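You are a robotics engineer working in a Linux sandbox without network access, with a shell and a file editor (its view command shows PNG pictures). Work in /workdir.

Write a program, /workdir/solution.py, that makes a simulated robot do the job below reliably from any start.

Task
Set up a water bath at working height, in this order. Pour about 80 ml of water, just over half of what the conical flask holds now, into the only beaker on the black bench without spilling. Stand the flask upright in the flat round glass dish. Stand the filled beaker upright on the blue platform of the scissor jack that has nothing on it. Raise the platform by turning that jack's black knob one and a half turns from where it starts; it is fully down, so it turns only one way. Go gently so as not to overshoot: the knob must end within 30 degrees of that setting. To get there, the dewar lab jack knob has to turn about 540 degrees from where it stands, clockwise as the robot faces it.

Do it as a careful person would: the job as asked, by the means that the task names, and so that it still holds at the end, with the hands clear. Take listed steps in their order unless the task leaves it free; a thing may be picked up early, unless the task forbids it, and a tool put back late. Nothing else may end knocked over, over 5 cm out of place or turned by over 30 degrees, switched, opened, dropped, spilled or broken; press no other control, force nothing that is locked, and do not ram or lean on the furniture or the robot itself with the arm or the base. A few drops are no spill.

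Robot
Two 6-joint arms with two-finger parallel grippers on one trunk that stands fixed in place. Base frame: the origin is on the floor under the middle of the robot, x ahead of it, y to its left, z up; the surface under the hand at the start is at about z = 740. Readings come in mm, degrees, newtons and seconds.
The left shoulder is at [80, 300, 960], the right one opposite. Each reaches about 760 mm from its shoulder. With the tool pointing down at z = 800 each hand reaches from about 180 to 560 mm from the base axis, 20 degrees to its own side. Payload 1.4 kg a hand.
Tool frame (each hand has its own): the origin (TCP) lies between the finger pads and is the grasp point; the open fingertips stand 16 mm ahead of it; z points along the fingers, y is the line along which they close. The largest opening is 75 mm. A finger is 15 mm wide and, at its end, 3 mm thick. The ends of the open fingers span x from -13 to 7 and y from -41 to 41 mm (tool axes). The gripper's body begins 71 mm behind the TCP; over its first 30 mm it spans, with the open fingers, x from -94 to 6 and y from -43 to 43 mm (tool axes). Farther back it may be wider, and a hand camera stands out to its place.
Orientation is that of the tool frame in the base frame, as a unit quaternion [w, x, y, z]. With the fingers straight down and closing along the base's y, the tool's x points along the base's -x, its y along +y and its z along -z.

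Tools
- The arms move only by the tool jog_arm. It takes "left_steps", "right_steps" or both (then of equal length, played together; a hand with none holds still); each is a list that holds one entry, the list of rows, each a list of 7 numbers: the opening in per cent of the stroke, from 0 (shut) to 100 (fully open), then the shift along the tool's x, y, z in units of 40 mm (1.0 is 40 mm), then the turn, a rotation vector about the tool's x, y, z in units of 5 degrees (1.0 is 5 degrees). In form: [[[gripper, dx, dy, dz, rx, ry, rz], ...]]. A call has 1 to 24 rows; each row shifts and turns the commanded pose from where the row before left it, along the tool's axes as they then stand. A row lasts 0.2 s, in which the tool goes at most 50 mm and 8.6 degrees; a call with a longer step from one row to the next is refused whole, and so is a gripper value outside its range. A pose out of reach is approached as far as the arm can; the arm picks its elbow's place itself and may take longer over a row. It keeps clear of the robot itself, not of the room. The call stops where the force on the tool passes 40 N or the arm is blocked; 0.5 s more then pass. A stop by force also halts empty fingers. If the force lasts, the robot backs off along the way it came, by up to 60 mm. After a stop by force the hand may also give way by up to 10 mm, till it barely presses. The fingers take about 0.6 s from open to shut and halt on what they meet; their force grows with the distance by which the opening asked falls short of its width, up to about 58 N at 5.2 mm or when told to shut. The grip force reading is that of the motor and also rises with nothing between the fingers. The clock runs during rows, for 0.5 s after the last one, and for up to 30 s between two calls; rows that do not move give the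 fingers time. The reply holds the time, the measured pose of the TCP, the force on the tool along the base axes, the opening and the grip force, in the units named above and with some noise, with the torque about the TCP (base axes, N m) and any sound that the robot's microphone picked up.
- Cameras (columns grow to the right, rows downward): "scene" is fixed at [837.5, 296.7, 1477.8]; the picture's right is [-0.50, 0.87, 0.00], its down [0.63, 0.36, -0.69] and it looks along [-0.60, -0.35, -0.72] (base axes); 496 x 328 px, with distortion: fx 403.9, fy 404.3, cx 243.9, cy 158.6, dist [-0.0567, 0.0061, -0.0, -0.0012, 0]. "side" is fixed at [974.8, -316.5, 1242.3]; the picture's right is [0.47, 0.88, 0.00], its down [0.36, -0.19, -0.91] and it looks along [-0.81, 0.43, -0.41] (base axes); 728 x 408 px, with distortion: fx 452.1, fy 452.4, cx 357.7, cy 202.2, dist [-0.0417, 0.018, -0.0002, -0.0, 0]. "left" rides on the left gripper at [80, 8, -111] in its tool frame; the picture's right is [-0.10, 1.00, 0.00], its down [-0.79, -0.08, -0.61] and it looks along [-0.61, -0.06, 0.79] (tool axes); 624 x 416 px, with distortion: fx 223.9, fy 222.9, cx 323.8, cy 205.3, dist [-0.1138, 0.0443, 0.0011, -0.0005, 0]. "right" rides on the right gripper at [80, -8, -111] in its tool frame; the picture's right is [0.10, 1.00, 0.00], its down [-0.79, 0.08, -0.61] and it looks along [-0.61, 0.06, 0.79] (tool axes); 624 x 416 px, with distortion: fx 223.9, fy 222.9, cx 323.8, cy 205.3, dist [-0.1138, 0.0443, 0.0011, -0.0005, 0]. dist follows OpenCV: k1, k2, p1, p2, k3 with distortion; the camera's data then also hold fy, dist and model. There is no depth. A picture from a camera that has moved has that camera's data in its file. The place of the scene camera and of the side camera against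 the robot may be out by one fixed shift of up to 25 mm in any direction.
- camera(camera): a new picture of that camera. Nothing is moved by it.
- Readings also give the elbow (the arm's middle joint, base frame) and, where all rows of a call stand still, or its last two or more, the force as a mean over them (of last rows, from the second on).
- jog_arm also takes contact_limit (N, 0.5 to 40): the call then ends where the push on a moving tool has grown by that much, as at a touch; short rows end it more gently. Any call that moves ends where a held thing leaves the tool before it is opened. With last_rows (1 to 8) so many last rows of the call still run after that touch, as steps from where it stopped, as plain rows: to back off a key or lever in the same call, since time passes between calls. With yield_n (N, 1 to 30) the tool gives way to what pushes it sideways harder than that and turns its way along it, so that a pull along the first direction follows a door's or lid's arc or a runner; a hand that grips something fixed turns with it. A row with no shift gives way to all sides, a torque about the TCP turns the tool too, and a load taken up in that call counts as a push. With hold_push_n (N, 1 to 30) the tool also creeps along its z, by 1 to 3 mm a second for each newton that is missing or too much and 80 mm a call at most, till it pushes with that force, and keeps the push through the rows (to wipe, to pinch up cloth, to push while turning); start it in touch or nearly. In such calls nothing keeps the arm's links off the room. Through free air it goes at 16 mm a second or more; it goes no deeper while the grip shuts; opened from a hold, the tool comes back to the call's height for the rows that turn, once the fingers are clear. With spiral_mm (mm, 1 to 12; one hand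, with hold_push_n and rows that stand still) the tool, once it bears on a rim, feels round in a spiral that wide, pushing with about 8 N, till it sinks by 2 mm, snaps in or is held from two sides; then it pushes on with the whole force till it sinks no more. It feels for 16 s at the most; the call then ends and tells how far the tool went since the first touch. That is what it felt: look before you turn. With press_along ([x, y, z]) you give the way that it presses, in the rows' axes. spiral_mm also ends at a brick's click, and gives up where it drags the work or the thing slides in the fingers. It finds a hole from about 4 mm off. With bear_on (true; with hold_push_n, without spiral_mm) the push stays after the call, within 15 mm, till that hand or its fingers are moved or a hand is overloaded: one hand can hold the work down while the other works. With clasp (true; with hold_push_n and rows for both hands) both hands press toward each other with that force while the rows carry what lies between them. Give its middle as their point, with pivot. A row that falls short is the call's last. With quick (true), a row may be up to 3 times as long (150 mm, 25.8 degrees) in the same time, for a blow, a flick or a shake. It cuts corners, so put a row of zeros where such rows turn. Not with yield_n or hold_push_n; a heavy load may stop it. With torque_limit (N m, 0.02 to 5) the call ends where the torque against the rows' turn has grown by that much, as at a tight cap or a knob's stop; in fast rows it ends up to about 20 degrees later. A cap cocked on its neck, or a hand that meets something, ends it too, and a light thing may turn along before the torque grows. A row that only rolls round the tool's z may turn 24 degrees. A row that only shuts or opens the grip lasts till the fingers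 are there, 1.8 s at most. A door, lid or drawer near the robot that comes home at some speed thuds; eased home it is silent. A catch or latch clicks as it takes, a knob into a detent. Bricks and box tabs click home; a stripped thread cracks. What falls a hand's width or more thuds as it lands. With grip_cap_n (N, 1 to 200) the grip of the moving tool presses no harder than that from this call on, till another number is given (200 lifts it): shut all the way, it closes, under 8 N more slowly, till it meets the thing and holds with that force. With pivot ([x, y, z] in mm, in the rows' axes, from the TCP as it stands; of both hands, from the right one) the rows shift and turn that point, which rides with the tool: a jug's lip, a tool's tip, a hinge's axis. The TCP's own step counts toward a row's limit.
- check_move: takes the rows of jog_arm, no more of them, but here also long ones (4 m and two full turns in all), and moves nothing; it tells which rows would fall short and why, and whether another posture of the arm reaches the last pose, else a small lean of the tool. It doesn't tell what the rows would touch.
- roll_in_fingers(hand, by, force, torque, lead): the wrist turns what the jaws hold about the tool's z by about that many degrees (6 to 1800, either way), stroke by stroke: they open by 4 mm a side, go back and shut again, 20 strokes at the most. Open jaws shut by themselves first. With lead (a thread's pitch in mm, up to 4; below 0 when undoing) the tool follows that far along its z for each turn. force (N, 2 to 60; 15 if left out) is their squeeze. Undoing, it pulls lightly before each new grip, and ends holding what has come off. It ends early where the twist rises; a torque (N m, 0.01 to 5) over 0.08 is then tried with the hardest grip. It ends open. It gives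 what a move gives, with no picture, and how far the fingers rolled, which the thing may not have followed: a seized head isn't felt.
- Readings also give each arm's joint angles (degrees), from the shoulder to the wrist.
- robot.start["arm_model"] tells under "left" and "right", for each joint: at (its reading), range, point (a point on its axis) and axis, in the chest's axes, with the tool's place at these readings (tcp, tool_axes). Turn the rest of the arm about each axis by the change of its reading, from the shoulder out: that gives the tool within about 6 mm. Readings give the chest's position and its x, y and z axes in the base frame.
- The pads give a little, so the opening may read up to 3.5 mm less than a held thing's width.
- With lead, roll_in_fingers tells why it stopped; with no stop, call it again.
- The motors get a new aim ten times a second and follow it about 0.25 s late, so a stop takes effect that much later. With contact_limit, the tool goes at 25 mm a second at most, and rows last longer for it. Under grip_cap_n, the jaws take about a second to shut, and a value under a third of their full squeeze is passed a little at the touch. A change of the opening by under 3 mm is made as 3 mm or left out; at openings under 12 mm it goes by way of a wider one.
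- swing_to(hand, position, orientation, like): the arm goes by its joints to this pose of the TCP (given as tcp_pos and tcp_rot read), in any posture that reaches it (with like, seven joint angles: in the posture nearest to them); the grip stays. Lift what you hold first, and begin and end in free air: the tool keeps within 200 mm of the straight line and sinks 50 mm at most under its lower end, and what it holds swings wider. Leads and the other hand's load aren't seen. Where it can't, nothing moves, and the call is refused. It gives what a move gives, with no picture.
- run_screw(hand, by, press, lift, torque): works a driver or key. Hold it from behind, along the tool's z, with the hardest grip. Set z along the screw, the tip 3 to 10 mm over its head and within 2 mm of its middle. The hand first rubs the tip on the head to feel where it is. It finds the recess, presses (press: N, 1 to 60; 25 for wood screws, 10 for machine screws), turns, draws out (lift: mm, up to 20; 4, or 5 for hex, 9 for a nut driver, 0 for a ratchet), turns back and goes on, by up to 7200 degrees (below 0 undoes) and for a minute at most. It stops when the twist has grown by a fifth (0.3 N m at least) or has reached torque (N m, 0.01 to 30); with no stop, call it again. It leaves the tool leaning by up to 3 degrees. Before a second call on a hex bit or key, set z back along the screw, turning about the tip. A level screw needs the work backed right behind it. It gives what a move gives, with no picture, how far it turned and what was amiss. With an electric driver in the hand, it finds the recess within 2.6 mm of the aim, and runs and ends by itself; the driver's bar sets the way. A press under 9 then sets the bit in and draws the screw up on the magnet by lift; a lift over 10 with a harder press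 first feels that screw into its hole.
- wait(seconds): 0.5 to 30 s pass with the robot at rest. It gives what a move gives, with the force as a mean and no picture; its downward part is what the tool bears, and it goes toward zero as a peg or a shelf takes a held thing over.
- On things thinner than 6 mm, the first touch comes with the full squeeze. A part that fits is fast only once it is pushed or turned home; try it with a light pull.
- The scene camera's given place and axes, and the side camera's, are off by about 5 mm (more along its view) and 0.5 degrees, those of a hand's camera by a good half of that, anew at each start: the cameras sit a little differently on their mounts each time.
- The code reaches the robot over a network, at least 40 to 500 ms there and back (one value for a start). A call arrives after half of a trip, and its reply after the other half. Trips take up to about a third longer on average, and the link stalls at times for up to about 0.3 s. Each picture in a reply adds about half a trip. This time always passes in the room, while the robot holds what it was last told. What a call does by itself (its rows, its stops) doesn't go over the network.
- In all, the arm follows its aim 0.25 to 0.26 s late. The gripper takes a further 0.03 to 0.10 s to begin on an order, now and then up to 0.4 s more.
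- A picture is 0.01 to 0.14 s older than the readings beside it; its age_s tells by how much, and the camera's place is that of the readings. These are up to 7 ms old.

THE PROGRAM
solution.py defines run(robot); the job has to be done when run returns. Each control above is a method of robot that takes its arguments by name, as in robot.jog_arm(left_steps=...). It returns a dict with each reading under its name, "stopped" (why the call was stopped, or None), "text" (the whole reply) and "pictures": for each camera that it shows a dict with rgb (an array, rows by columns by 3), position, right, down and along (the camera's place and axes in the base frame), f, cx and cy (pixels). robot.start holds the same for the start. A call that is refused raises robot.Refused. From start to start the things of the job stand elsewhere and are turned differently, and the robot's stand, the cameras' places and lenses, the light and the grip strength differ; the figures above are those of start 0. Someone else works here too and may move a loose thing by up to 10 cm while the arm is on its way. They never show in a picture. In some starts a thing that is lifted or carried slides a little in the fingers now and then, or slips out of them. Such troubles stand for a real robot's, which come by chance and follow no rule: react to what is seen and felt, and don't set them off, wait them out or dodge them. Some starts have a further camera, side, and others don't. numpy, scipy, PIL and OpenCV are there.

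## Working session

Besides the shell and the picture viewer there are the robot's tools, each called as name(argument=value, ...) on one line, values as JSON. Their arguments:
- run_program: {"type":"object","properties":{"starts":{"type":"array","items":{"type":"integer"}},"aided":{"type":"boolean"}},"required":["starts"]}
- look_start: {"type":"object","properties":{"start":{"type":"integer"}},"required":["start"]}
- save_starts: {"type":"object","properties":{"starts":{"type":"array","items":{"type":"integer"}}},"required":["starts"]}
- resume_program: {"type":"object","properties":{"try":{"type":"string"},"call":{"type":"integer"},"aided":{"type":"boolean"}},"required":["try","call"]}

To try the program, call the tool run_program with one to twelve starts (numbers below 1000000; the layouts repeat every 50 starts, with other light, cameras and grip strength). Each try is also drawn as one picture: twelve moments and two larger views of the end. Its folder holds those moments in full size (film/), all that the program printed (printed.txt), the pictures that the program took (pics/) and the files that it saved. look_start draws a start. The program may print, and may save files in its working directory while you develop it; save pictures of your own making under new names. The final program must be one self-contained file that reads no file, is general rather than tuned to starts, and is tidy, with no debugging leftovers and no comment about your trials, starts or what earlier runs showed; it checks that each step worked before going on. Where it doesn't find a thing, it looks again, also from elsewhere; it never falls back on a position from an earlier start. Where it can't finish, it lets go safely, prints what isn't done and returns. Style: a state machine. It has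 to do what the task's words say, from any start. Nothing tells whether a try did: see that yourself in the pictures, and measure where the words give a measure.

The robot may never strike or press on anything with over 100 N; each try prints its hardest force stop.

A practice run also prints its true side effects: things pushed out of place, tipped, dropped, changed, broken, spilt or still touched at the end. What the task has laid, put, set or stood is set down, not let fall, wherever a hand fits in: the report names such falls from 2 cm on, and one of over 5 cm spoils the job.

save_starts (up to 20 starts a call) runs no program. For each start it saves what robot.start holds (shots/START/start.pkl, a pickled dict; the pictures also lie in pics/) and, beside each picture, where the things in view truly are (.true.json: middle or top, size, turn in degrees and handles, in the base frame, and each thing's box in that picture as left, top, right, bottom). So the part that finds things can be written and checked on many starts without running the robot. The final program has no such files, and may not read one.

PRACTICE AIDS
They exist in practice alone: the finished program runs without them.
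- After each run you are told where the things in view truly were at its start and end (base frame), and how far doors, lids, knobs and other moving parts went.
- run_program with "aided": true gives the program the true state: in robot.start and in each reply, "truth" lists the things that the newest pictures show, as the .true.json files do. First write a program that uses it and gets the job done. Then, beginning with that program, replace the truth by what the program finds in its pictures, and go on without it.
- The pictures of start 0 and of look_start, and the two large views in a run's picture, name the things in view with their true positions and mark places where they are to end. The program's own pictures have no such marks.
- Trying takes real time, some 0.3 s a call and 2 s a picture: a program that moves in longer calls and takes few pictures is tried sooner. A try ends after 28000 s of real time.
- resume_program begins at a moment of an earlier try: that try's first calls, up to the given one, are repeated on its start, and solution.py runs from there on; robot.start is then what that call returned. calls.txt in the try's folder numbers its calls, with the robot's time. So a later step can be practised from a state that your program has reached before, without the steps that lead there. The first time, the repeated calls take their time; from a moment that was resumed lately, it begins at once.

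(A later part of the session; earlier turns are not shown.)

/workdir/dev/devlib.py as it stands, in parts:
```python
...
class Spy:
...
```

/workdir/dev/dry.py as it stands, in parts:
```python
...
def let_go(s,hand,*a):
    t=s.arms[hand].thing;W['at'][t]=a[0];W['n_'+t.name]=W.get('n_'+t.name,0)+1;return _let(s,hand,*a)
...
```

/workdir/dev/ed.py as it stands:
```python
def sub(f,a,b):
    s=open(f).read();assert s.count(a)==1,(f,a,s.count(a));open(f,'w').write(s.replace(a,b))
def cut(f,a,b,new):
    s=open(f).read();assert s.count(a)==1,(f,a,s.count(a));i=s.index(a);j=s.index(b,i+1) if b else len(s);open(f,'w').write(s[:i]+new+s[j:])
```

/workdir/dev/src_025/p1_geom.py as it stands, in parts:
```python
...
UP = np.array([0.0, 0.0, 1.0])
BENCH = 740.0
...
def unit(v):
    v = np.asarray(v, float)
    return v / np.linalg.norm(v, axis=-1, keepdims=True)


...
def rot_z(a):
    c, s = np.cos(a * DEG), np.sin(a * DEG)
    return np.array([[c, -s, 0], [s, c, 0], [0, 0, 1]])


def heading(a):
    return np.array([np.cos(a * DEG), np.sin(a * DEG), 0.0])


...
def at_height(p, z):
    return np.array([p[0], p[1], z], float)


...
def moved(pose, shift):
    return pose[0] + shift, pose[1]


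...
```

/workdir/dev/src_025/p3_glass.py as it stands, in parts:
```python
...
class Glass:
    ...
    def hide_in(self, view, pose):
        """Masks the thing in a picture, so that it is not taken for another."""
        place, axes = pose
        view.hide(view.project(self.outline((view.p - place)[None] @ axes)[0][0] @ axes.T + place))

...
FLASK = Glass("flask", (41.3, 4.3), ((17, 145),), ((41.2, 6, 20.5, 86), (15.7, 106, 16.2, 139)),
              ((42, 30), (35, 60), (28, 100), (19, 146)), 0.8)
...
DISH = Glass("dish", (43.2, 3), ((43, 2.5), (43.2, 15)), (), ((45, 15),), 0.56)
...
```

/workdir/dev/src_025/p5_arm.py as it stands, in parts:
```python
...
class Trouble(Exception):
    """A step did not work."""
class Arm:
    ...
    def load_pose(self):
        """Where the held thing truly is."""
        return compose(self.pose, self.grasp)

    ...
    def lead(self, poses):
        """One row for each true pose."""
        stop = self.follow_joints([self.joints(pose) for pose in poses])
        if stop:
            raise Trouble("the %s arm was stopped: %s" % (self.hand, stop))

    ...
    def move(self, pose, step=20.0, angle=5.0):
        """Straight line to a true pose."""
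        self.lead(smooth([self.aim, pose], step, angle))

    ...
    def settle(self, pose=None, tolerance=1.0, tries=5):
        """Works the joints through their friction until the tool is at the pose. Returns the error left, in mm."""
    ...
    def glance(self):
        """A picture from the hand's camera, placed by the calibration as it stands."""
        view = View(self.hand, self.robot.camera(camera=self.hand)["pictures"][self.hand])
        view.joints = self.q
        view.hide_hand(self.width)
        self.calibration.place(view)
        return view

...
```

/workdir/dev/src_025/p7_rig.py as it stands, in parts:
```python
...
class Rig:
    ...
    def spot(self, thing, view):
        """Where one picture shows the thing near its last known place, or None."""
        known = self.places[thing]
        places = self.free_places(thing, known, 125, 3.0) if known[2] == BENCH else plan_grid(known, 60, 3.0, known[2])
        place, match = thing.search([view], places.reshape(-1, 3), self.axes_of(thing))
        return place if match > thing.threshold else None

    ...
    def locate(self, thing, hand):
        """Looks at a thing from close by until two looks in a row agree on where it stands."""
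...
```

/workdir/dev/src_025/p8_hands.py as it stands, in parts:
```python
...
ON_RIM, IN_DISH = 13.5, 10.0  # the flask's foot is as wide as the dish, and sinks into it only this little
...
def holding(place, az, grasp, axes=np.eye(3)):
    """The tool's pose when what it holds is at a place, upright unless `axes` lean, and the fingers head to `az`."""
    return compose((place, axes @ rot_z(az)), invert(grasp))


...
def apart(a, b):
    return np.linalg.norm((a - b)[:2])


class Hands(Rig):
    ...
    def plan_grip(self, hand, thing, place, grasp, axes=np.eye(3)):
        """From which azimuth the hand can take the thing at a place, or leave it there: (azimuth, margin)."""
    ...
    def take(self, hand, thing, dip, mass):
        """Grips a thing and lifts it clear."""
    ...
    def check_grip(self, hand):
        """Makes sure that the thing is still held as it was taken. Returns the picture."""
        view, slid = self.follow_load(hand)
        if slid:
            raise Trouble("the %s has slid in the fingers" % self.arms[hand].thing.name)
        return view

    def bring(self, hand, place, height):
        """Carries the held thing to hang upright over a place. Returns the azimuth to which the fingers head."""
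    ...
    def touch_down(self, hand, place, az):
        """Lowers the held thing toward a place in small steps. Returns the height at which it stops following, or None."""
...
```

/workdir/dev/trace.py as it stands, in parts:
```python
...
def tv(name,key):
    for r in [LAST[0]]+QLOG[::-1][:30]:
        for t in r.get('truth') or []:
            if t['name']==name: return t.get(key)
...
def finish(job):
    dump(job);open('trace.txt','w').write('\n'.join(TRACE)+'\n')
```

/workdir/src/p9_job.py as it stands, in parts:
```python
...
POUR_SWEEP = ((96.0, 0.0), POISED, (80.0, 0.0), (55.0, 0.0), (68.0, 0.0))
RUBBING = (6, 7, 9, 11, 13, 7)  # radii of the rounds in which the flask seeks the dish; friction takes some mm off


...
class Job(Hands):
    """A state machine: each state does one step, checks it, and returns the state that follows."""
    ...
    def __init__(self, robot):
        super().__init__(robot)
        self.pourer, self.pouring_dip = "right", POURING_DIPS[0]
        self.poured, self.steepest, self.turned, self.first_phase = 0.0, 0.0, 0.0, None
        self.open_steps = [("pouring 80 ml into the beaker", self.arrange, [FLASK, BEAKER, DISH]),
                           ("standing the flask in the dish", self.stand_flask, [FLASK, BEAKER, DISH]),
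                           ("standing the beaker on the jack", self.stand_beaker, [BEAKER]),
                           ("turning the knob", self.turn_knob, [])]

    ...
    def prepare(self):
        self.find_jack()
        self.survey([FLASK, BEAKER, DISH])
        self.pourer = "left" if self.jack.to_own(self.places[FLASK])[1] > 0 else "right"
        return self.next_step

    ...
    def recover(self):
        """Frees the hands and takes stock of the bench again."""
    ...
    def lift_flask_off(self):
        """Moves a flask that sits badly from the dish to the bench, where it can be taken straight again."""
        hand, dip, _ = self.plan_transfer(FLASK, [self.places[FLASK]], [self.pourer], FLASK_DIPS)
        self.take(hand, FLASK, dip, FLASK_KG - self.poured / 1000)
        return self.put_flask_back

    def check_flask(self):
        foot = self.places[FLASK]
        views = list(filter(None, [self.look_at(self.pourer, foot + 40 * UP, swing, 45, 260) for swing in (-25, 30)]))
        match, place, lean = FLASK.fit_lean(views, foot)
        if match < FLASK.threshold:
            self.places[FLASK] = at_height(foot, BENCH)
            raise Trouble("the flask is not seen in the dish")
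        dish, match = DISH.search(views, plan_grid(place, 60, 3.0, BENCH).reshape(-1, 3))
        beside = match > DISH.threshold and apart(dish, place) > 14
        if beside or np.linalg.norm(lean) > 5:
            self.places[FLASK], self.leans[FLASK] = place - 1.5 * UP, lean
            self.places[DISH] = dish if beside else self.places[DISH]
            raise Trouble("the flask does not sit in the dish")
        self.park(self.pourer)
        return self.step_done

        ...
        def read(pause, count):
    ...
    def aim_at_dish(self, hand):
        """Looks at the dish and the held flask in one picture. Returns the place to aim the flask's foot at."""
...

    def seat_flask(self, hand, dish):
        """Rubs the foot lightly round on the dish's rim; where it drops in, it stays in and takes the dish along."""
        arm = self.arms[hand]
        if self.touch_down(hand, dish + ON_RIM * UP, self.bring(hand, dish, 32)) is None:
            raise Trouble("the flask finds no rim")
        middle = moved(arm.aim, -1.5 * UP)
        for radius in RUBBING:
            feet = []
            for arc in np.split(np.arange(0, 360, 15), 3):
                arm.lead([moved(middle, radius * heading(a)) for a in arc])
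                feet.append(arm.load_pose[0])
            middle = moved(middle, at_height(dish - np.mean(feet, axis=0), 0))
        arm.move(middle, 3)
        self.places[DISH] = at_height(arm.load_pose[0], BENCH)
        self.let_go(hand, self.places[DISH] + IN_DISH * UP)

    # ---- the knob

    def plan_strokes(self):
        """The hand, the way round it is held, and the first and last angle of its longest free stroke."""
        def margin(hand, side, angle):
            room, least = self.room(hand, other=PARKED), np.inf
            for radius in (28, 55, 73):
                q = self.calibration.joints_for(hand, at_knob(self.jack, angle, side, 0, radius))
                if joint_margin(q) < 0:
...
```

```bash
cd /workdir; cat src/p7_rig.py; cat src/p3_glass.py
```

```text
# ---------------------------------------------------------------- both arms in the room

PARKED = np.array([-8.0, 0, 85, 60, 90, 0])
SURVEY_VIEWS = (((-70, 230, -30, 58, 330), (-70, 230, 25, 55, 330)),
                ((-130, 330, 0, 62, 280), (20, 220, 0, 55, 280), (-170, 120, 0, 60, 280)))
OTHER = {"left": "right", "right": "left"}
JACK_VIEWS = ((0, 52, 320), (-45, 58, 290), (35, 50, 335), (-20, 65, 300), (15, 45, 360))


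class Rig:
    """The two arms, what is known of the bench, and the moves and looks that the steps are made of."""

    def __init__(self, robot):
        self.robot = robot
        self.calibration = Calibration()
        self.arms = {hand: Arm(robot, hand, self.calibration) for hand in SIDE}
        self.places, self.leans = {}, {}
        self.rough_jack, self.ceiling = None, 925.0

    @property
    def jack(self):
        return self.calibration.jack or self.rough_jack

    def axes_of(self, thing):
        return turn(self.leans.get(thing, np.zeros(3)))

    def room(self, hand, without=(), other=None):
        """What this hand must keep clear of; `other` stands in for the other arm's joint angles."""
        neighbour = self.arms[OTHER[hand]]
        posts = [(place, radius, place[2] + top) for thing, place in self.places.items() if thing not in without
                 for radius, top in thing.posts]
        if other is None or neighbour.thing is not None:
            other = neighbour.q
        balls = arm_balls(neighbour, other, neighbour.width)
        if neighbour.thing is not None:
            balls = np.vstack([balls, balls_at(neighbour.thing.balls(), neighbour.load_pose)])
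        return Room(self.jack, posts, balls, self.ceiling)

    def go(self, hand, pose):
        """Takes an empty hand to a pose by a free way; the other arm makes room if it must."""
        arm = self.arms[hand]
        q = arm.joints(pose)
        if self.room(hand).arm_gaps(arm_balls(arm, q)).min() < 15:
            self.park(OTHER[hand])
        path = find_route(arm, q, self.room(hand))
        if path is None and self.park(OTHER[hand]):
            path = find_route(arm, q, self.room(hand))
        if path is None:
            raise Trouble("the %s arm has no free way" % hand)
        arm.sag = np.zeros(6)
        if arm.follow_joints(path):
            raise Trouble("the %s arm was stopped on its way" % hand)

    def park(self, hand):
        """Draws an empty arm back out of the way. Returns whether it moved."""
        arm = self.arms[hand]
        if arm.thing is not None or abs(arm.target - PARKED).max() < 1:
            return False
        path = find_route(arm, PARKED, self.room(hand))
        if path is None:
            return False
        arm.sag = np.zeros(6)
        arm.follow_joints(path)
        arm.regain_step()
        return True

    def viewpoint(self, hand, point, az, elevation, distance, above=22.0, room=None):
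        """The free pose nearest to the wanted one from which the hand's camera sees a point, or None."""
        room = room or self.room(hand, other=PARKED)
        options = sorted(itertools.product((0, -10, 10, -20, 20, -35, 35, -50, 50), (0, -6, 6, -13, 13, 20),
                                           (0, -20, 20, -40, 40), (0, 40)),
                         key=lambda o: abs(o[0]) + 2 * abs(o[1]) + abs(o[2]) / 4 + o[3] / 2)
        for more_az, more_elevation, roll, more_distance in options:
            pose = look_pose(hand, point, az + more_az, elevation + more_elevation, distance + more_distance, above, roll)
            q = self.calibration.joints_for(hand, pose)
            eye = pose[0] + pose[1] @ CAMERA_PLACE[hand]
            if joint_margin(q) > 5 and room.clearance(self.arms[hand], q) > 15 and not room.robot_hides(eye, point):
                return pose
        return None

    def look_at(self, hand, point, swing, elevation, distance, spread=0.3):
        """A picture of a point, taken `swing` degrees off the line from the shoulder, inward if positive."""
        az = azimuth(point - arm_root(hand)) + swing * SIDE[hand]
        pose = self.viewpoint(hand, point, az, elevation, distance)
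        if pose is None:
            return None
        self.go(hand, pose)
        return self.arms[hand].look(spread)

    def find_jack(self):
        """Finds the jack and calibrates both arms against it."""
        for arm in self.arms.values():
            arm.grip(75)
            arm.move(moved(arm.aim, max(0.0, 960 - arm.aim[0][2]) * UP))
        first = [View(name, picture) for name, picture in self.robot.start["pictures"].items()]
        for view in first:
            if view.name in SIDE:
                view.hide_hand(75)
        self.rough_jack = find_platform(first, (540, 0), 300)[0]
        self.calibration.jack = None
        if not any(self.sight_jack(hand) for hand in ("right", "left")):
            raise Trouble("the empty scissor jack was not found")
        for hand in ("right", "left"):
            self.calibrate(hand)

    def sight_jack(self, hand):
        """Looks for the platform with one hand, and tells by its sides' lengths which way the jack faces."""
        for spot in (self.rough_jack.origin, (540, 0), (540, -200), (540, 200)):
            view = self.look_at(hand, at_height(spot, PLATE_TOP), 0, 52, 320)
            jack, share = find_platform([view], spot, 260) if view else (None, 0)
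            if share > 0.6:
                break
        else:
            return False
        self.rough_jack = jack
        views = [view] + [self.look_at(hand, at_height(jack.origin, PLATE_TOP), *way) for way in JACK_VIEWS[1:3]]
        trials = []
        for yaw in (jack.yaw - 90, jack.yaw, jack.yaw + 90):
            if abs(yaw) < 70:
                trial = Calibration(Jack(*jack.origin[:2], yaw))
                for view in filter(None, views):
                    trial.add(copy.deepcopy(view), 1.3 if len(trial.views) < 2 else 0.5)
                trials.append(trial)
        best = max(trials, key=Calibration.merit)
        if len(best.views) >= 2:
            vars(self.calibration).update(vars(best))
        return self.calibration.jack is not None

    def calibrate(self, hand):
        for way in JACK_VIEWS:
            count = sum(view.name == hand for view in self.calibration.views)
            if count >= 3:
                return
            self.look_at(hand, at_height(self.jack.origin, PLATE_TOP), *way, spread=1.3 if count < 2 else 0.5)
        if sum(view.name == hand for view in self.calibration.views) < 2:
            raise Trouble("the %s camera could not be aligned with the jack" % hand)

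    def free_places(self, thing, centre, half, cell, unsure=()):
        """Places on the bench round `centre` where the thing could be standing."""
        places = plan_grid(centre, half, cell, BENCH).reshape(-1, 3)
        room = Room(self.jack, [(place, other.radius, BENCH + 50) for other, place in self.places.items()
                                if other not in (thing, *unsure) and place[2] < BENCH + 20])
        gap = room.gaps(np.c_[places + 6 * UP, np.zeros(len(places))], bench=False)
        own = self.jack.to_own(places)
        return places[(gap > thing.radius - 12) & (own[:, 0] > BENCH_EDGE) & (own[:, 0] < 190) & (abs(own[:, 1]) < 520)]

    def spot(self, thing, view):
        """Where one picture shows the thing near its last known place, or None."""
        known = self.places[thing]
        places = self.free_places(thing, known, 125, 3.0) if known[2] == BENCH else plan_grid(known, 60, 3.0, known[2])
        place, match = thing.search([view], places.reshape(-1, 3), self.axes_of(thing))
        return place if match > thing.threshold else None

    def survey(self, things):
        """Searches the work area for these things from more and more viewpoints, in the end on the platform too."""
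        missing, views = list(things), {hand: [] for hand in SIDE}
        self.ceiling = 890.0
        for ways in SURVEY_VIEWS:
            for hand in SIDE:
                for ahead, aside, *way in ways:
                    views[hand].append(self.look_at(hand, self.jack.to_base([ahead, aside * SIDE[hand], BENCH]), *way))
                self.park(hand)
            for thing in list(missing):
                areas = [(hand, self.free_places(thing, self.jack.to_base([-30, 250 * side, 0]), 300, 4.0, missing))
                         for hand, side in SIDE.items()]
                if ways is SURVEY_VIEWS[-1]:
                    areas += [(hand, self.jack.to_base(plan_grid((0, 0), 100, 4.0, PLATE_TOP).reshape(-1, 3))) for hand in SIDE]
                place, match = max((thing.search(list(filter(None, views[hand])), places) for hand, places in areas),
                                   key=lambda found: found[1])
                if match > thing.threshold:
                    self.places[thing] = place
                    self.leans.pop(thing, None)
                    missing.remove(thing)
            if not missing:
                self.ceiling = None
                return
        raise Trouble("not found: the " + ", the ".join(thing.name for thing in missing))

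    def locate(self, thing, hand):
        """Looks at a thing from close by until two looks in a row agree on where it stands."""
        last = self.places.get(thing)
        for attempt, swing in enumerate((0, -30, 25, 0, -30, 25)):
            if attempt == 3 or thing not in self.places:
                self.survey([thing])
            view = self.look_at(hand, self.places[thing] + 0.3 * thing.height * UP, swing, 52, 260)
            place = view and self.spot(thing, view)
            if place is not None:
                self.places[thing] = place
                if last is not None and np.linalg.norm(place - last) < 7:
                    return place
                last = place
        raise Trouble("the %s could not be located" % thing.name)

    def margin(self, hand, poses, room, opening=75.0, load=None, enough=-90.0):
        """The least of joint margin (degrees) and clearance (mm) over these poses; stops early below `enough`."""
        least = np.inf
        for pose in poses:
            q = self.calibration.joints_for(hand, pose)
            least = min(least, joint_margin(q))
            if least > enough:
                least = min(least, room.clearance(self.arms[hand], q, opening, load))
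            if least <= enough:
                break
        return least

    def best(self, hand, options, poses_of, room, opening=75.0, load=None, plenty=25.0):
        """The first of the options with plenty of margin, else the one with the most: (option, margin)."""
        best = (None, -20.0)
        for option in options:
            margin = self.margin(hand, poses_of(option), room, opening, load, best[1])
            if margin > best[1]:
                best = (option, margin)
            if margin >= plenty:
                break
        return best

    def carry(self, hand, goal):
        """Takes the held thing to a tool pose in free air: up as far as needed, round the shoulder, and down."""
        arm, root = self.arms[hand], arm_root(hand)
        start = arm.aim

        def route(height, inward):
            ends = [(at_height(p, max(p[2], height)), R) for p, R in (start, goal)]
            bearings, radii = zip(*((azimuth(p - root), np.hypot(*(p - root)[:2])) for p, _ in ends))
            turning = [rot_z(-bearing) @ R for bearing, (_, R) in zip(bearings, ends)]
            swing, twist = wrap(bearings[1] - bearings[0]), turn_of(turning[1] @ turning[0].T)
            across = [(at_height(root + (np.interp(t, (0, 1), radii) - inward * np.sin(np.pi * t)) * heading(bearings[0] + swing * t),
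                                 np.interp(t, (0, 1), (ends[0][0][2], ends[1][0][2]))),
                       rot_z(bearings[0] + swing * t) @ turn(twist * t) @ turning[0]) for t in np.linspace(0, 1, 13)]
            return [start, *across, goal]

        def poses_of(option):
            stations = route(*option)
            return [pose for a, b in zip(stations, stations[1:]) for pose in between(a, b, 25, 8)]

        lowest = max(start[0][2], goal[0][2])
        options = [(lowest + up, inward) for up in (0, 30, 60, 100, 140) for inward in (0, 50, -50, 100, -100)]
        for enough in (6.0, 0.0):
            room = self.room(hand)
            wanted = min(15.0, self.margin(hand, (start, goal), room, arm.width, arm.load_balls) - 1)
            option, margin = self.best(hand, options, poses_of, room, arm.width, arm.load_balls, wanted)
            if margin >= min(wanted, enough) and margin > -12:
                return arm.lead(smooth(route(*option), 14, 3))
            self.park(OTHER[hand])
        raise Trouble("there is no free way for the %s" % arm.thing.name)


# ---------------------------------------------------------------- glassware

class Glass:
    """A round glass thing.

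    `foot` is the ring (radius, height) whose near half stands out bright against the bench, `rings` are seen all
    round, `walls` are the straight runs (r0, z0, r1, z1) of its outline, and `posts` (radius, top) enclose it.
    """

    def __init__(self, name, foot, rings, walls, posts, threshold):
        self.name, self.foot, self.walls, self.posts, self.threshold = name, foot, walls, posts, threshold
        self.radius, self.height = max(posts)[0], posts[-1][1]
        self.arcs = np.array([(*foot, a) for a in np.linspace(-75, 75, 24)]
                             + [(r, z, a) for r, z in rings for a in np.linspace(0, 360, int(0.8 * r), endpoint=False)]).T
        self.wall = np.array([(r0 + (r1 - r0) * t, z0 + (z1 - z0) * t, (r1 - r0) / (z1 - z0), side)
                              for r0, z0, r1, z1 in walls for t in np.linspace(0, 1, int((z1 - z0) / 7))
                              for side in (1, -1)]).reshape(-1, 4).T

    def outline(self, eyes):
        """Points and directions of its visible lines, foot first, in its own axes, for each of these eye points."""
        facing = np.arctan2(eyes[:, 1:2], eyes[:, :1])
        r, z, a = self.arcs
        a = facing + a * DEG
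        arcs = np.stack([r * np.cos(a), r * np.sin(a), z + 0 * a, -np.sin(a), np.cos(a), 0 * a], -1)
        r, z, slope, side = self.wall
        a = facing + side * np.arccos(np.clip((r + slope * (eyes[:, 2:] - z)) / np.hypot(eyes[:, :1], eyes[:, 1:2]), -1, 1))
        walls = np.stack([r * np.cos(a), r * np.sin(a), z + 0 * a, slope * np.cos(a), slope * np.sin(a), 1 + 0 * a], -1)
        lines = np.concatenate([arcs, walls], 1)
        return lines[..., :3], lines[..., 3:]

    def hide_in(self, view, pose):
        """Masks the thing in a picture, so that it is not taken for another."""
        place, axes = pose
        view.hide(view.project(self.outline((view.p - place)[None] @ axes)[0][0] @ axes.T + place))

    def balls(self):
        """Balls (x, y, z, radius) that cover it, in its own axes."""
        return np.array([(*((r - 12) * heading(a) + z * UP), 12) for (r, top), z in zip(self.posts, (12, 42, 78, 132))
                         for a in range(0, 360, 45)])

    def match(self, views, places, blur, axes=np.eye(3)):
        """How well the pictures show the thing with its foot at each of these places: about 0 (not at all) to 1."""
        total, count = np.zeros(len(places)), np.zeros(len(places))
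        for view in views:
            points, tangents = self.outline((view.p - places) @ axes)
            points = points @ axes.T + places[:, None]
            uv = view.project(points)
            along = view.project(points + tangents @ axes.T) - uv
            along = np.exp(1j * np.arctan2(along[..., 1], along[..., 0]))
            lines, steps = view.grain(blur)
            fit = (sample(lines, uv) / along ** 2).real
            fit[:, :24] += (1j * sample(steps, uv[:, :24]) / along[:, :24]).real
            shown = view.shows(uv)
            total += (fit * shown).sum(1)
            count += shown.sum(1)
        return total / np.maximum(count, 0.75 * points.shape[1] * np.sqrt(len(views)))

    def refine(self, views, place, axes=np.eye(3)):
        for half, cell in ((4.0, 1.0), (1.0, 0.25)):
            places = plan_grid(place, half, cell, place[2]).reshape(-1, 3)
            score = self.match(views, places, 0.8, axes)
            place = places[score.argmax()]
        return place, float(score.max())

    def search(self, views, places, axes=np.eye(3)):
        """The best of these places for the thing, refined: (place, match)."""
        score = np.concatenate([self.match(views, part, 1.6, axes) for part in np.array_split(places, len(places) // 2000 + 1)])
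        found = []
        for _ in range(3):
            peak = places[score.argmax()]
            found.append(self.refine(views, peak, axes))
            score[np.linalg.norm(places - peak, axis=1) < 9] = -1
        return max(found, key=lambda f: f[1])

    def fit_lean(self, views, place):
        """How the thing stands near a place: (match, its foot, its lean as a rotation vector)."""
        best = (0.0, place, np.zeros(3))
        for half, cell, steepest, step, blur in ((15.0, 3.0, 15, 3, 1.6), (3.0, 1.0, 2, 1, 0.8)):
            places, fits = plan_grid(best[1], half, cell, place[2]).reshape(-1, 3), []
            for lean in plan_grid(best[2], steepest, step, 0).reshape(-1, 3):
                score = self.match(views, places, blur, turn(lean))
                fits.append((float(score.max()), places[score.argmax()], lean))
            best = max(fits, key=lambda fit: fit[0])
        return best


FLASK = Glass("flask", (41.3, 4.3), ((17, 145),), ((41.2, 6, 20.5, 86), (15.7, 106, 16.2, 139)),
              ((42, 30), (35, 60), (28, 100), (19, 146)), 0.8)
BEAKER = Glass("beaker", (33.8, 3.8), ((34.6, 95.8),), ((33.9, 8, 34.1, 90),), ((35, 30), (35, 60), (38, 96)), 0.62)
DISH = Glass("dish", (43.2, 3), ((43, 2.5), (43.2, 15)), (), ((45, 15),), 0.56)
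HELD_FLASK = Glass("flask", FLASK.foot, ((17.3, 144.5), (17.3, 145.5), (17.3, 146.5)), FLASK.walls, FLASK.posts, 0.8)


def fit_in_hand(thing, view, tool, grasp, pivots, slides, asides, blur):
    """The best match for a held thing, among these turns about the pads and shifts up its axis and aside: (match, grasp)."""
    shifted = grasp[0] + np.array([slide * grasp[1][:, 2] + (0, aside, 0) for slide in slides for aside in asides])
    fits = []
    for pivot in pivots:
        places, axes = shifted @ rot_y(pivot).T, rot_y(pivot) @ grasp[1]
        score = thing.match([view], tool[0] + places @ tool[1].T, blur, tool[1] @ axes)
        fits.append((float(score.max()), (places[score.argmax()], axes)))
    return max(fits, key=lambda fit: fit[0])


class LevelGauge:
    """Reads the beaker's content from the far edge of the water's surface, against a picture of it empty.

    Below that edge the far wall looks lighter than it did; drops above it show only as thin streaks.
    """

    HEIGHTS = np.arange(-3, 62, 0.25)
    INNER_RADIUS = 33.3

    def __init__(self, views, place, dry):
        self.place, self.floor = place, 2.75
        self.empty = np.mean([self.wall(view) for view in views], axis=0)
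        if dry:
            fading = -np.median(ndimage.gaussian_filter1d(self.empty, 4, axis=0, order=1), axis=1)
            self.floor = self.HEIGHTS[np.where((self.HEIGHTS > 0) & (self.HEIGHTS < 6), fading, -np.inf).argmax()]
        else:
            self.empty[:] = np.median(self.empty[self.HEIGHTS > 42], axis=0)

    def wall(self, view):
        """The far wall's brightness by height and direction."""
        around = np.array([heading(azimuth(self.place - view.p) + a) for a in np.linspace(-55, 55, 45)])
        uv = view.project(self.place + self.INNER_RADIUS * around + self.HEIGHTS[:, None, None] * UP)
        return sample(view.rgb.astype(np.float32).mean(2) + 2, uv)

    def millilitres(self, view):
        wall = self.wall(view)
        exposure = np.percentile((wall / self.empty)[self.HEIGHTS > 42], 40)
        lighter = ndimage.gaussian_filter1d(np.percentile(wall / exposure - self.empty, 40, axis=1), 2)
        above = self.HEIGHTS > self.floor + 1.5
        plateau = lighter[above & (self.HEIGHTS < 42)].max()
        if plateau < 0.13 * np.median(self.empty):
            return 0.0
        wet = np.minimum(lighter / plateau, 0.8) - 0.4
        height = self.HEIGHTS[above][np.cumsum(wet[above]).argmax()]
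        return np.pi * self.INNER_RADIUS ** 2 * (height - self.floor) / 1000
```

```bash
cd /workdir; cat dev/e8.py; cat dev/ed.py; cat dev/q2.py; cat dev/trace.py; cat dev/dry_extra.py
```

```text
def run(robot):
    job=JOB[0]=Job(Spy(robot))
    try:
        job.prepare();h=job.pourer;arm=job.arms[h];job.locate(DISH,h)
        def T():
            return np.array(tv('conical flask','centre')),np.array(tv('petri dish','centre')),tv('conical flask','tilt')
        for e in ((0,7),(-7,0),(6,-6),(-5,-7)):
          try:
            if job.places[FLASK][2]>BENCH: job.lift_flask_off()();job.locate(DISH,h)
            job.take(h,FLASK,55,.26)
            d=job.aim_at_dish(h);d0=T()[1];az=job.plan_grip(h,FLASK,d+IN_DISH*UP,arm.grasp)[0];t0=LAST[0]['time_s']
            job.seat_flask(h,d+rot_z(az)@[*e,0])
            arm.glance();f,d1,tilt=T()
            print(e,'t',t0,'flask-dish',((f-d1)@rot_z(az)).round(),'tilt',tilt,'dish moved',((d1-d0)@rot_z(az))[:2].round(),flush=True)
            job.check_flask()
          except Trouble as x: print(x);job.recover()
    except Exception as e: print(repr(e))
    finally: finish(job)
def sub(f,a,b):
    s=open(f).read();assert s.count(a)==1,(f,a,s.count(a));open(f,'w').write(s.replace(a,b))
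def cut(f,a,b,new):
    s=open(f).read();assert s.count(a)==1,(f,a,s.count(a));i=s.index(a);j=s.index(b,i+1) if b else len(s);open(f,'w').write(s[:i]+new+s[j:])
exec(open('/workdir/dev/load.py').read())
D=logs(sys.argv[1]);t0,t1=map(float,sys.argv[2:4]);d0=None
for r in D['q']:
    if t0<=r['t']<=t1 and ('seat_flask' in r['tag']) and 'carry' not in r['tag']:
        T={t['name']:t for t in r['truth']};f,d=T['conical flask'],T['petri dish']
        if r['grasp'] is not None: p,R=compose(r['pose'],r['grasp']);a,_=compose(r['aim'],r['grasp']);az=azimuth(R[:,0])
        if d0 is None or r['t']-tl>15: d0=np.array(d['centre']);p0=p.copy();az0=az;print()
        tl=r['t'];Z=rot_z(az0);ft=np.array(f['centre'])-72.4*R[:,2]
        print('%.0f %-10s'%(r['t'],r['tag'].split('/')[-1]),'n%2d'%r['n'],'enc',((p-at_height(p0,BENCH))@Z).round(1),'lag',((p-a)@Z).round(1),'tilt %.0f/%d'%(np.arccos(R[2,2])/DEG,f['tilt']),'foot-dish',((ft-at_height(d['centre'],BENCH))@Z).round(),'dish',((d['centre']-d0)@Z)[:2].round(),d['tilt'],'Fz %.0f'%r['force'][2])
import traceback,functools
TRACE=[];JOB=[None]
def tr(*a): TRACE.append('  '*TAG[0].count('/')+'%.0f '%LAST[0].get('time_s',0)+' '.join(map(str,a)))
def tv(name,key):
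    for r in [LAST[0]]+QLOG[::-1][:30]:
        for t in r.get('truth') or []:
            if t['name']==name: return t.get(key)
def traced(cls,name,show=True):
    f=getattr(cls,name)
    @functools.wraps(f)
    def g(self,*a,**k):
        old=TAG[0];TAG[0]=(old+'/' if old else '')+name
        try:
            r=f(self,*a,**k)
            if show: tr(name,[getattr(x,'name',x) for x in a if isinstance(x,(str,Glass,int))],'->',getattr(r,'__name__',r if not isinstance(r,View) else ''),note(self,name))
            return r
        except Exception as e:
            tr(name,'!!',repr(e));raise
        finally: TAG[0]=old
    setattr(cls,name,g)
def note(job,name):
    if name=='read_knob': return 'KNOB sum %.1f truth %s'%(job.turned,tv('dewar lab jack knob','now'))
    if name=='survey': return {k.name:v.round(1).tolist() for k,v in job.places.items()}
    if name=='let_go': return [(n[:7],tv(n,'centre'),tv(n,'tilt')) for k,n in NAMES]
    if name in('take','check_grip'): return [(a.width,round(dip_of(a.grasp),1)) for a in job.arms.values() if a.thing]
    return ''
for n in 'prepare survey locate spot arrange pour fill put_flask_back stand_flask check_flask stand_beaker turn_knob take stand let_go read_knob plan_strokes check_grip recover free_hand withdraw seat_flask aim_at_dish touch_down lower check_beaker'.split(): traced(Job,n)
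for n in 'find_jack plan_pour plan_watch carry stroke close_in tip_to'.split(): traced(Job,n,False)
_ml=LevelGauge.millilitres
def millilitres(s,v):
    r=_ml(s,v);a=JOB[0].arms[JOB[0].pourer];tr('ML %.1f floor %.2f tilt %.1f true %s'%(r,s.floor,np.arccos(a.load_pose[1][2,2])/DEG,tv('conical flask','tilt')));return r
LevelGauge.millilitres=millilitres
_fit=fit_in_hand
def fit_in_hand(thing,view,tool,grasp,*a):
    m,g=_fit(thing,view,tool,grasp,*a);tr('FIT',thing.name,'foot shift',((g[0]-grasp[0])@grasp[1]).round(1),'ddip %.1f m %.2f'%(dip_of(g)-dip_of(grasp),m),'true tilt',tv(dict(NAMES)[thing.name],'tilt'));return m,g
_lp=lobe_phase
def lobe_phase(*a):
    r=_lp(*a);tr('lobes %.0f m %.2f'%r);return r
_fl=Glass.fit_lean
def fl(s,*a):
    r=_fl(s,*a);tr('LEAN m %.2f'%r[0],r[1],r[2],'true',tv('conical flask','tilt'));return r
Glass.fit_lean=fl
def finish(job):
    dump(job);open('trace.txt','w').write('\n'.join(TRACE)+'\n')
LevelGauge.__init__=lambda s,v,p,d:None
LevelGauge.millilitres=lambda s,v:W['ml']
def fit_in_hand(thing,view,tool,grasp,*a): return 1.,grasp
Glass.fit_lean=lambda s,v,p:(1.1,p,np.zeros(3))
def touch_down(s,hand,place,az):
    a=s.arms[hand];a.move(holding(place,az,a.grasp),3);return place[2]
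Hands.touch_down=touch_down
def lobe_phase(view,jack,h):
    W['kv']=(view.name,int(np.arccos(unit(jack.to_base([KNOB_FACE,0,h])-view.p)@jack.R[:,0])/DEG));return W['job'].turned%(360/7),1.
if os.environ.get('LEAN'):
    def fit_lean(s,v,p):
        W['nl']=W.get('nl',0)+1
        return 1.1,p+1.5*UP,(12*heading(np.random.uniform(0,360)) if W['nl']<3 else np.zeros(3))
    Glass.fit_lean=fit_lean
    _cf=Job.check_flask
    def check_flask(s):
        try: return _cf(s)
        except Trouble: return s.recover
    Job.check_flask=check_flask
Glass.hide_in=lambda *a:None
```

View /workdir/start0/pics/000_side.png

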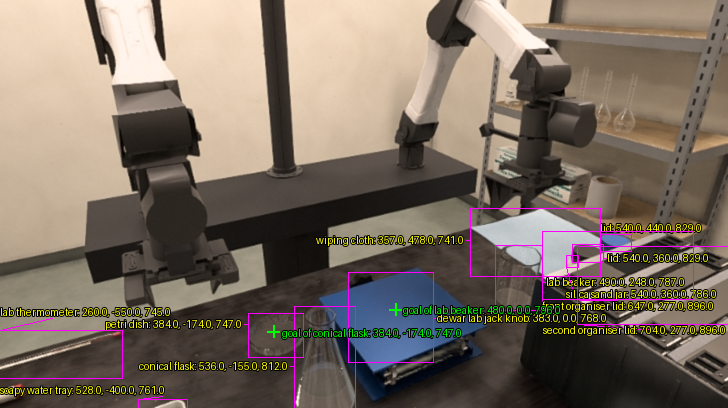

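```bash
cd /workdir; cp -r src dev/src_027; cat > /tmp/ed1.py <<'EOF'
exec(open('/workdir/dev/ed.py').read())
J='/workdir/src/p9_job.py'
sub(J,"RUBBING = (6, 7, 9, 11, 13, 7)  # radii of the rounds in which the flask seeks the dish; friction takes some mm off\n","")
cut(J,"    def seat_flask(self, hand, dish):","    # ---- the knob",'''    def seat_flask(self, hand, dish):
        """Sets the foot on the rim just short of the dish's middle and slides it ahead, so that it drops in."""
        arm = self.arms[hand]
        az = self.bring(hand, dish, 32)
        view = self.check_grip(hand)
        FLASK.hide_in(view, arm.load_pose)
        seen = self.spot(DISH, view)
        if seen is not None and apart(seen, dish) > 20:
            self.places[DISH] = seen
            raise Trouble("the dish has been moved")
        ahead = heading(az)
        short = dish + self.dish_offset - 2.5 * ahead
        arm.move(holding(short + (ON_RIM + 9) * UP, az, arm.grasp), 4)
        arm.settle(tolerance=1.3, tries=4)
        if self.touch_down(hand, short + ON_RIM * UP, az) is None:
            raise Trouble("the flask finds no rim")
        for _ in range(6):
            if (arm.load_pose[0] - short) @ ahead < 5.5:
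                arm.lead([moved(arm.aim, 2 * ahead - 0.3 * UP)])
        self.places[DISH] = at_height(arm.load_pose[0], BENCH)
        self.let_go(hand, self.places[DISH] + IN_DISH * UP)

''')
sub(J,"        self.poured, self.steepest, self.turned, self.first_phase = 0.0, 0.0, 0.0, None\n","        self.poured, self.steepest, self.turned, self.first_phase = 0.0, 0.0, 0.0, None\n        self.dish_offset = np.zeros(3)\n")
sub(J,"""            self.places[DISH] = dish if beside else self.places[DISH]
""","""            self.places[DISH] = dish if beside else self.places[DISH]
            self.dish_offset += 0 if beside else 4 * unit(np.cross(lean, UP))
""")
EOF
python3 /tmp/ed1.py; grep -n "def unit" -A3 src/p1_geom.py
cat > dev/e8.py <<'EOF'
def run(robot):
    job=JOB[0]=Job(Spy(robot))
    try:
        job.prepare();h=job.pourer;arm=job.arms[h];job.locate(DISH,h)
        def T():
            return np.array(tv('conical flask','centre')),np.array(tv('petri dish','centre')),tv('conical flask','tilt')
        for e in ((0,0),(0,0),(0,3),(-3,0),(3,0),(0,-3)):
          try:
            if job.places[FLASK][2]>BENCH: job.lift_flask_off()();job.locate(DISH,h)
            job.take(h,FLASK,55,.26);job.dish_offset=np.zeros(3)
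            d=job.aim_at_dish(h);d0=T()[1];az=job.plan_grip(h,FLASK,d+IN_DISH*UP,arm.grasp)[0];t0=LAST[0]['time_s']
            job.seat_flask(h,d+rot_z(az)@[*e,0])
            arm.glance();f,d1,tilt=T()
            print(e,'t',t0,'flask-dish',((f-d1)@rot_z(az)).round(),'tilt',tilt,'dish moved',((d1-d0)@rot_z(az))[:2].round(),flush=True)
            job.check_flask()
          except Trouble as x: print(x,(job.dish_offset@rot_z(az)).round(1));job.recover()
    except Exception as e: print(repr(e))
    finally: finish(job)
EOF
./build.sh e8; OMP_NUM_THREADS=1 python3 dev/dry.py 'range(0,50,5)' 2>&1 | tail -12
```

```text
17:def unit(v):
18-    v = np.asarray(v, float)
19-    return v / np.linalg.norm(v, axis=-1, keepdims=True)
20-
ok 10 of 10 moved ['0', '5', '15', '20', '35'] knob views [28, 28, 28, 28, 28, 28, 28, 28, 34, 34] cpu max 4 t max 663
```

run_program(starts=[27,31,5], aided=true)

```text
start 27: the program ran to its end; ended at 179 s after 116 calls; force stops 0; side effects: none; picture: runs/028_start27/film.png
truly, at the start (base frame, mm): conical flask middle [442.0, -248.0, 812.0], turned -51.0 degrees; lab beaker middle [621.0, 216.0, 787.0], turned -76.0 degrees; petri dish middle [225.0, -190.0, 747.0], turned 148.0 degrees; dewar lab jack top top [587.0, -92.0, 796.0], turned -135.0 degrees; dewar lab jack knob middle [518.0, -23.0, 768.0], turned to -0.0 degrees (shut 0.0, open 5040.0); soapy water tray middle [338.0, -409.0, 761.0], turned -135.0 degrees; ultrasonic cleaner start key middle [538.0, -457.0, 815.0], slid to -0.0 (shut 0.0, open 2.0); foam pad middle [480.0, -528.0, 882.0]; slit foam collar middle [480.0, -532.0, 907.0]; ultrasonic cleaner lid middle [471.0, -536.0, 867.0], turned to -0.0 degrees (shut 0.0, open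 100.0); ultrasonic cleaner middle [479.0, -541.0, 802.0], turned -136.0 degrees; spare lead plug middle [584.0, -453.0, 748.0], turned -135.0 degrees; dewar lab jack platform middle [587.0, -92.0, 793.0], slid to -0.0 (shut 0.0, open 126.0); dewar lab jack upper outer arm middle [609.0, -114.0, 779.0], turned to -0.0 degrees (shut -2.0, open 62.0); dewar lab jack upper inner arm middle [565.0, -70.0, 779.0], turned to -0.0 degrees (shut -2.0, open 62.0); dewar lab jack lower outer arm middle [618.0, -123.0, 764.0], turned to -0.0 degrees (shut -2.0, open 62.0)
truly, at the end (base frame, mm): conical flask middle [226.0, -190.0, 824.0], turned -72.0 degrees; lab beaker middle [621.0, 216.0, 787.0], turned -76.0 degrees; petri dish middle [225.0, -189.0, 747.0], turned 148.0 degrees; dewar lab jack top top [587.0, -92.0, 796.0], turned -135.0 degrees; dewar lab jack knob middle [518.0, -23.0, 768.0], turned to -0.0 degrees (shut 0.0, open 5040.0); slit foam collar middle [480.0, -532.0, 907.0]; foam pad middle [480.0, -528.0, 882.0]; ultrasonic cleaner lid middle [471.0, -536.0, 867.0], turned to -0.0 degrees (shut 0.0, open 100.0); ultrasonic cleaner start key middle [538.0, -457.0, 815.0], slid to -0.0 (shut 0.0, open 2.0); soapy water tray middle [338.0, -409.0, 761.0], turned -135.0 degrees; ultrasonic cleaner middle [479.0, -541.0, 802.0], turned -136.0 degrees; spare lead plug middle [584.0, -453.0, 748.0], turned -135.0 degrees; lower rod holder bolt middle [627.0, -699.0, 1075.0], turned to 0.0 degrees (shut 0.0, open 360.0); lower rod holder middle [601.0, -725.0, 1078.0], slid to 0.0 (shut 0.0, open 170.0); dewar lab jack platform middle [587.0, -92.0, 793.0], slid to -0.0 (shut 0.0, open 126.0); method sheet middle [664.0, -375.0, 740.0], its own corners [[639.0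, -219.0, 740.0], [509.0, -346.0, 740.0], [688.0, -530.0, 740.0], [818.0, -404.0, 740.0]], 100% lying open
truly, parts that move: dewar lab jack knob turns from 0 (shut) to 5040 (open) degrees: -0 at the start, -0 to -0 on the way, -0 at the end; ultrasonic cleaner start key slides from 0 (shut) to 2 (open) mm: -0 at the start, -0 to -0 on the way, -0 at the end; ultrasonic cleaner lid turns from 0 (shut) to 100 (open) degrees: -0 at the start, -0 to -0 on the way, -0 at the end; dewar lab jack platform slides from 0 (shut) to 126 (open) mm: -0 at the start, -0 to -0 on the way, -0 at the end; dewar lab jack upper outer arm turns from -2 (shut) to 62 (open) degrees: -0 at the start, -0 to -0 on the way, -0 at the end; dewar lab jack upper inner arm turns from -2 (shut) to 62 (open) degrees: -0 at the start, -0 to -0 on the way, -0 at the end; dewar lab jack lower outer arm turns from -2 (shut) to 62 (open) degrees: -0 at the start, -0 to -0 on the way, -0 at the end; dewar lab jack lower inner arm turns from -2 (shut) to 62 (open) degrees: -0 at the start, -0 to -0 on the way, -0 at the end
(0, 0) t 91.9 flask-dish [ 1. -1. 77.] tilt 18 dish moved [-0.  1.]
the flask is not seen in the dish [0. 0. 0.]
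Trouble('not found: the flask')

start 31: the program ran to its end; ended at 305 s after 190 calls; force stops 0; side effects: none; picture: runs/028_start31/film.png
truly, at the start (base frame, mm): conical flask middle [419.0, -253.0, 812.0], turned 15.0 degrees; lab beaker middle [590.0, 184.0, 787.0], turned 108.0 degrees; petri dish middle [221.0, -98.0, 747.0], turned 16.0 degrees; dewar lab jack top top [516.0, -92.0, 796.0], turned -135.0 degrees; dewar lab jack knob middle [448.0, -23.0, 768.0], turned to -0.0 degrees (shut 0.0, open 5040.0); soapy water tray middle [267.0, -409.0, 761.0], turned -135.0 degrees; ultrasonic cleaner start key middle [467.0, -457.0, 815.0], slid to -0.0 (shut 0.0, open 2.0); foam pad middle [409.0, -528.0, 882.0]; slit foam collar middle [409.0, -532.0, 907.0]; ultrasonic cleaner lid middle [400.0, -536.0, 867.0], turned to -0.0 degrees (shut 0.0, open 100.0); ultrasonic cleaner middle [408.0, -541.0, 802.0], turned -136.0 degrees; spare lead plug middle [513.0, -453.0, 748.0], turned -135.0 degrees; dewar lab jack platform middle [516.0, -92.0, 793.0], slid to -0.0 (shut 0.0, open 126.0); dewar lab jack upper outer arm middle [539.0, -114.0, 779.0], turned to -0.0 degrees (shut -2.0, open 62.0); dewar lab jack upper inner arm middle [494.0, -70.0, 779.0], turned to -0.0 degrees (shut -2.0, open 62.0); dewar lab jack lower outer arm middle [547.0, -123.0, 764.0], turned to -0.0 degrees (shut -2.0, open 62.0)
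truly, at the end (base frame, mm): conical flask middle [212.0, -99.0, 826.0], turned 12.0 degrees; lab beaker middle [590.0, 184.0, 787.0], turned 108.0 degrees; petri dish middle [220.0, -95.0, 747.0], turned 16.0 degrees; dewar lab jack top top [516.0, -92.0, 796.0], turned -135.0 degrees; dewar lab jack knob middle [448.0, -23.0, 768.0], turned to -0.0 degrees (shut 0.0, open 5040.0); slit foam collar middle [409.0, -532.0, 907.0]; foam pad middle [409.0, -528.0, 882.0]; ultrasonic cleaner lid middle [400.0, -536.0, 867.0], turned to -0.0 degrees (shut 0.0, open 100.0); ultrasonic cleaner start key middle [467.0, -457.0, 815.0], slid to -0.0 (shut 0.0, open 2.0); ultrasonic cleaner middle [408.0, -541.0, 802.0], turned -136.0 degrees; soapy water tray middle [267.0, -409.0, 761.0], turned -135.0 degrees; spare lead plug middle [513.0, -453.0, 748.0], turned -135.0 degrees; lower rod holder bolt middle [556.0, -699.0, 1075.0], turned to 0.0 degrees (shut 0.0, open 360.0); method sheet middle [593.0, -375.0, 740.0], its own corners [[568.0, -219.0, 740.0], [438.0, -346.0, 740.0], [617.0, -530.0, 740.0], [748.0, -404.0, 740.0]], 100% lying open; lower rod holder middle [530.0, -725.0, 1078.0], slid to 0.0 (shut 0.0, open 170.0); dewar lab jack platform middle [516.0, -92.0, 793.0], slid to -0.0 (shut 0.0, open 126.0)
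truly, parts that move: dewar lab jack knob turns from 0 (shut) to 5040 (open) degrees: -0 at the start, -0 to -0 on the way, -0 at the end; ultrasonic cleaner start key slides from 0 (shut) to 2 (open) mm: -0 at the start, -0 to -0 on the way, -0 at the end; ultrasonic cleaner lid turns from 0 (shut) to 100 (open) degrees: -0 at the start, -0 to -0 on the way, -0 at the end; dewar lab jack platform slides from 0 (shut) to 126 (open) mm: -0 at the start, -0 to -0 on the way, -0 at the end; dewar lab jack upper outer arm turns from -2 (shut) to 62 (open) degrees: -0 at the start, -0 to -0 on the way, -0 at the end; dewar lab jack upper inner arm turns from -2 (shut) to 62 (open) degrees: -0 at the start, -0 to -0 on the way, -0 at the end; dewar lab jack lower outer arm turns from -2 (shut) to 62 (open) degrees: -0 at the start, -0 to -0 on the way, -0 at the end; dewar lab jack lower inner arm turns from -2 (shut) to 62 (open) degrees: -0 at the start, -0 to -0 on the way, -0 at the end
(0, 0) t 95.0 flask-dish [ 6.  2. 76.] tilt 9 dish moved [-1.  1.]
the flask does not sit in the dish [3.9 1.1 0. ]
(0, 0) t 218.6 flask-dish [-9. -1. 79.] tilt 18 dish moved [0. 1.]
the flask is not seen in the dish [0. 0. 0.]
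Trouble('not found: the flask, the dish')

start 5: the program ran to its end; ended at 103 s after 69 calls; force stops 0; side effects: none; picture: runs/028_start5/film.png
truly, at the start (base frame, mm): conical flask middle [480.0, -227.0, 812.0], turned -93.0 degrees; lab beaker middle [373.0, 280.0, 787.0], turned -162.0 degrees; petri dish middle [272.0, -323.0, 747.0], turned 167.0 degrees; dewar lab jack top top [480.0, 0.0, 796.0], turned -90.0 degrees; dewar lab jack knob middle [383.0, 0.0, 768.0], turned to -0.0 degrees (shut 0.0, open 5040.0); lid middle [540.0, 360.0, 829.0], turned -90.0 degrees; silica sand jar middle [540.0, 360.0, 786.0], turned -90.0 degrees; lid middle [540.0, 440.0, 829.0], turned -90.0 degrees; soapy water tray middle [528.0, -400.0, 761.0], turned -90.0 degrees; silica gel jar middle [540.0, 440.0, 786.0], turned -90.0 degrees; wiping cloth middle [357.0, 478.0, 741.0], its own corners [[234.0, 604.0, 741.0], [230.0, 365.0, 741.0], [471.0, 358.0, 741.0], [476.0, 597.0, 741.0]], 100% lying open; front organiser lid middle [647.0, 277.0, 896.0], turned to -0.0 degrees (shut 0.0, open 100.0); second organiser lid middle [704.0, 277.0, 896.0], turned to -0.0 degrees (shut 0.0, open 100.0); ultrasonic cleaner start key middle [704.0, -293.0, 815.0], slid to -0.0 (shut 0.0, open 2.0); dewar lab jack thrust collar middle [390.0, 0.0, 768.0], slid to -0.0 (shut -2.0, open 70.0); dewar lab jack platform middle [480.0, 0.0, 793.0], slid to -0.0 (shut 0.0, open 126.0)
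truly, at the end (base frame, mm): conical flask middle [480.0, -227.0, 812.0], turned -93.0 degrees; lab beaker middle [373.0, 280.0, 787.0], turned -162.0 degrees; petri dish middle [272.0, -323.0, 747.0], turned 167.0 degrees; dewar lab jack top top [480.0, 0.0, 796.0], turned -90.0 degrees; dewar lab jack knob middle [383.0, 0.0, 768.0], turned to -0.0 degrees (shut 0.0, open 5040.0); ultrasonic cleaner start key middle [704.0, -293.0, 815.0], slid to -0.0 (shut 0.0, open 2.0); method sheet middle [734.0, -146.0, 740.0], its own corners [[607.0, -53.0, 740.0], [605.0, -235.0, 740.0], [862.0, -239.0, 740.0], [864.0, -57.0, 740.0]], 100% lying open; dewar lab jack upper outer arm middle [512.0, 0.0, 779.0], turned to -0.0 degrees (shut -2.0, open 62.0); dewar lab jack lower outer arm middle [524.0, 0.0, 764.0], turned to -0.0 degrees (shut -2.0, open 62.0); dewar lab jack platform middle [480.0, 0.0, 793.0], slid to -0.0 (shut 0.0, open 126.0); spare lead plug middle [734.0, -258.0, 748.0], turned -90.0 degrees; dewar lab jack upper inner arm middle [448.0, 0.0, 779.0], turned to -0.0 degrees (shut -2.0, open 62.0); dewar lab jack middle [480.0, 0.0, 748.0], turned -90.0 degrees; dewar lab jack lower inner arm middle [436.0, 0.0, 764.0], turned to -0.0 degrees (shut -2.0, open 62.0); foam pad middle [712.0, -384.0, 882.0]; slit foam collar middle [715.0, -386.0, 907.0]
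truly, parts that move: dewar lab jack knob turns from 0 (shut) to 5040 (open) degrees: -0 at the start, -0 to -0 on the way, -0 at the end; front organiser lid turns from 0 (shut) to 100 (open) degrees: -0 at the start, -0 to -0 on the way, -0 at the end; second organiser lid turns from 0 (shut) to 100 (open) degrees: -0 at the start, -0 to -0 on the way, -0 at the end; ultrasonic cleaner start key slides from 0 (shut) to 2 (open) mm: -0 at the start, -0 to -0 on the way, -0 at the end; dewar lab jack thrust collar slides from -2 (shut) to 70 (open) mm: -0 at the start, -0 to -0 on the way, -0 at the end; dewar lab jack platform slides from 0 (shut) to 126 (open) mm: -0 at the start, -0 to -0 on the way, -0 at the end; dewar lab jack lower inner arm turns from -2 (shut) to 62 (open) degrees: -0 at the start, -0 to -0 on the way, -0 at the end; dewar lab jack upper outer arm turns from -2 (shut) to 62 (open) degrees: -0 at the start, -0 to -0 on the way, -0 at the end
Trouble('the dish could not be located')
```

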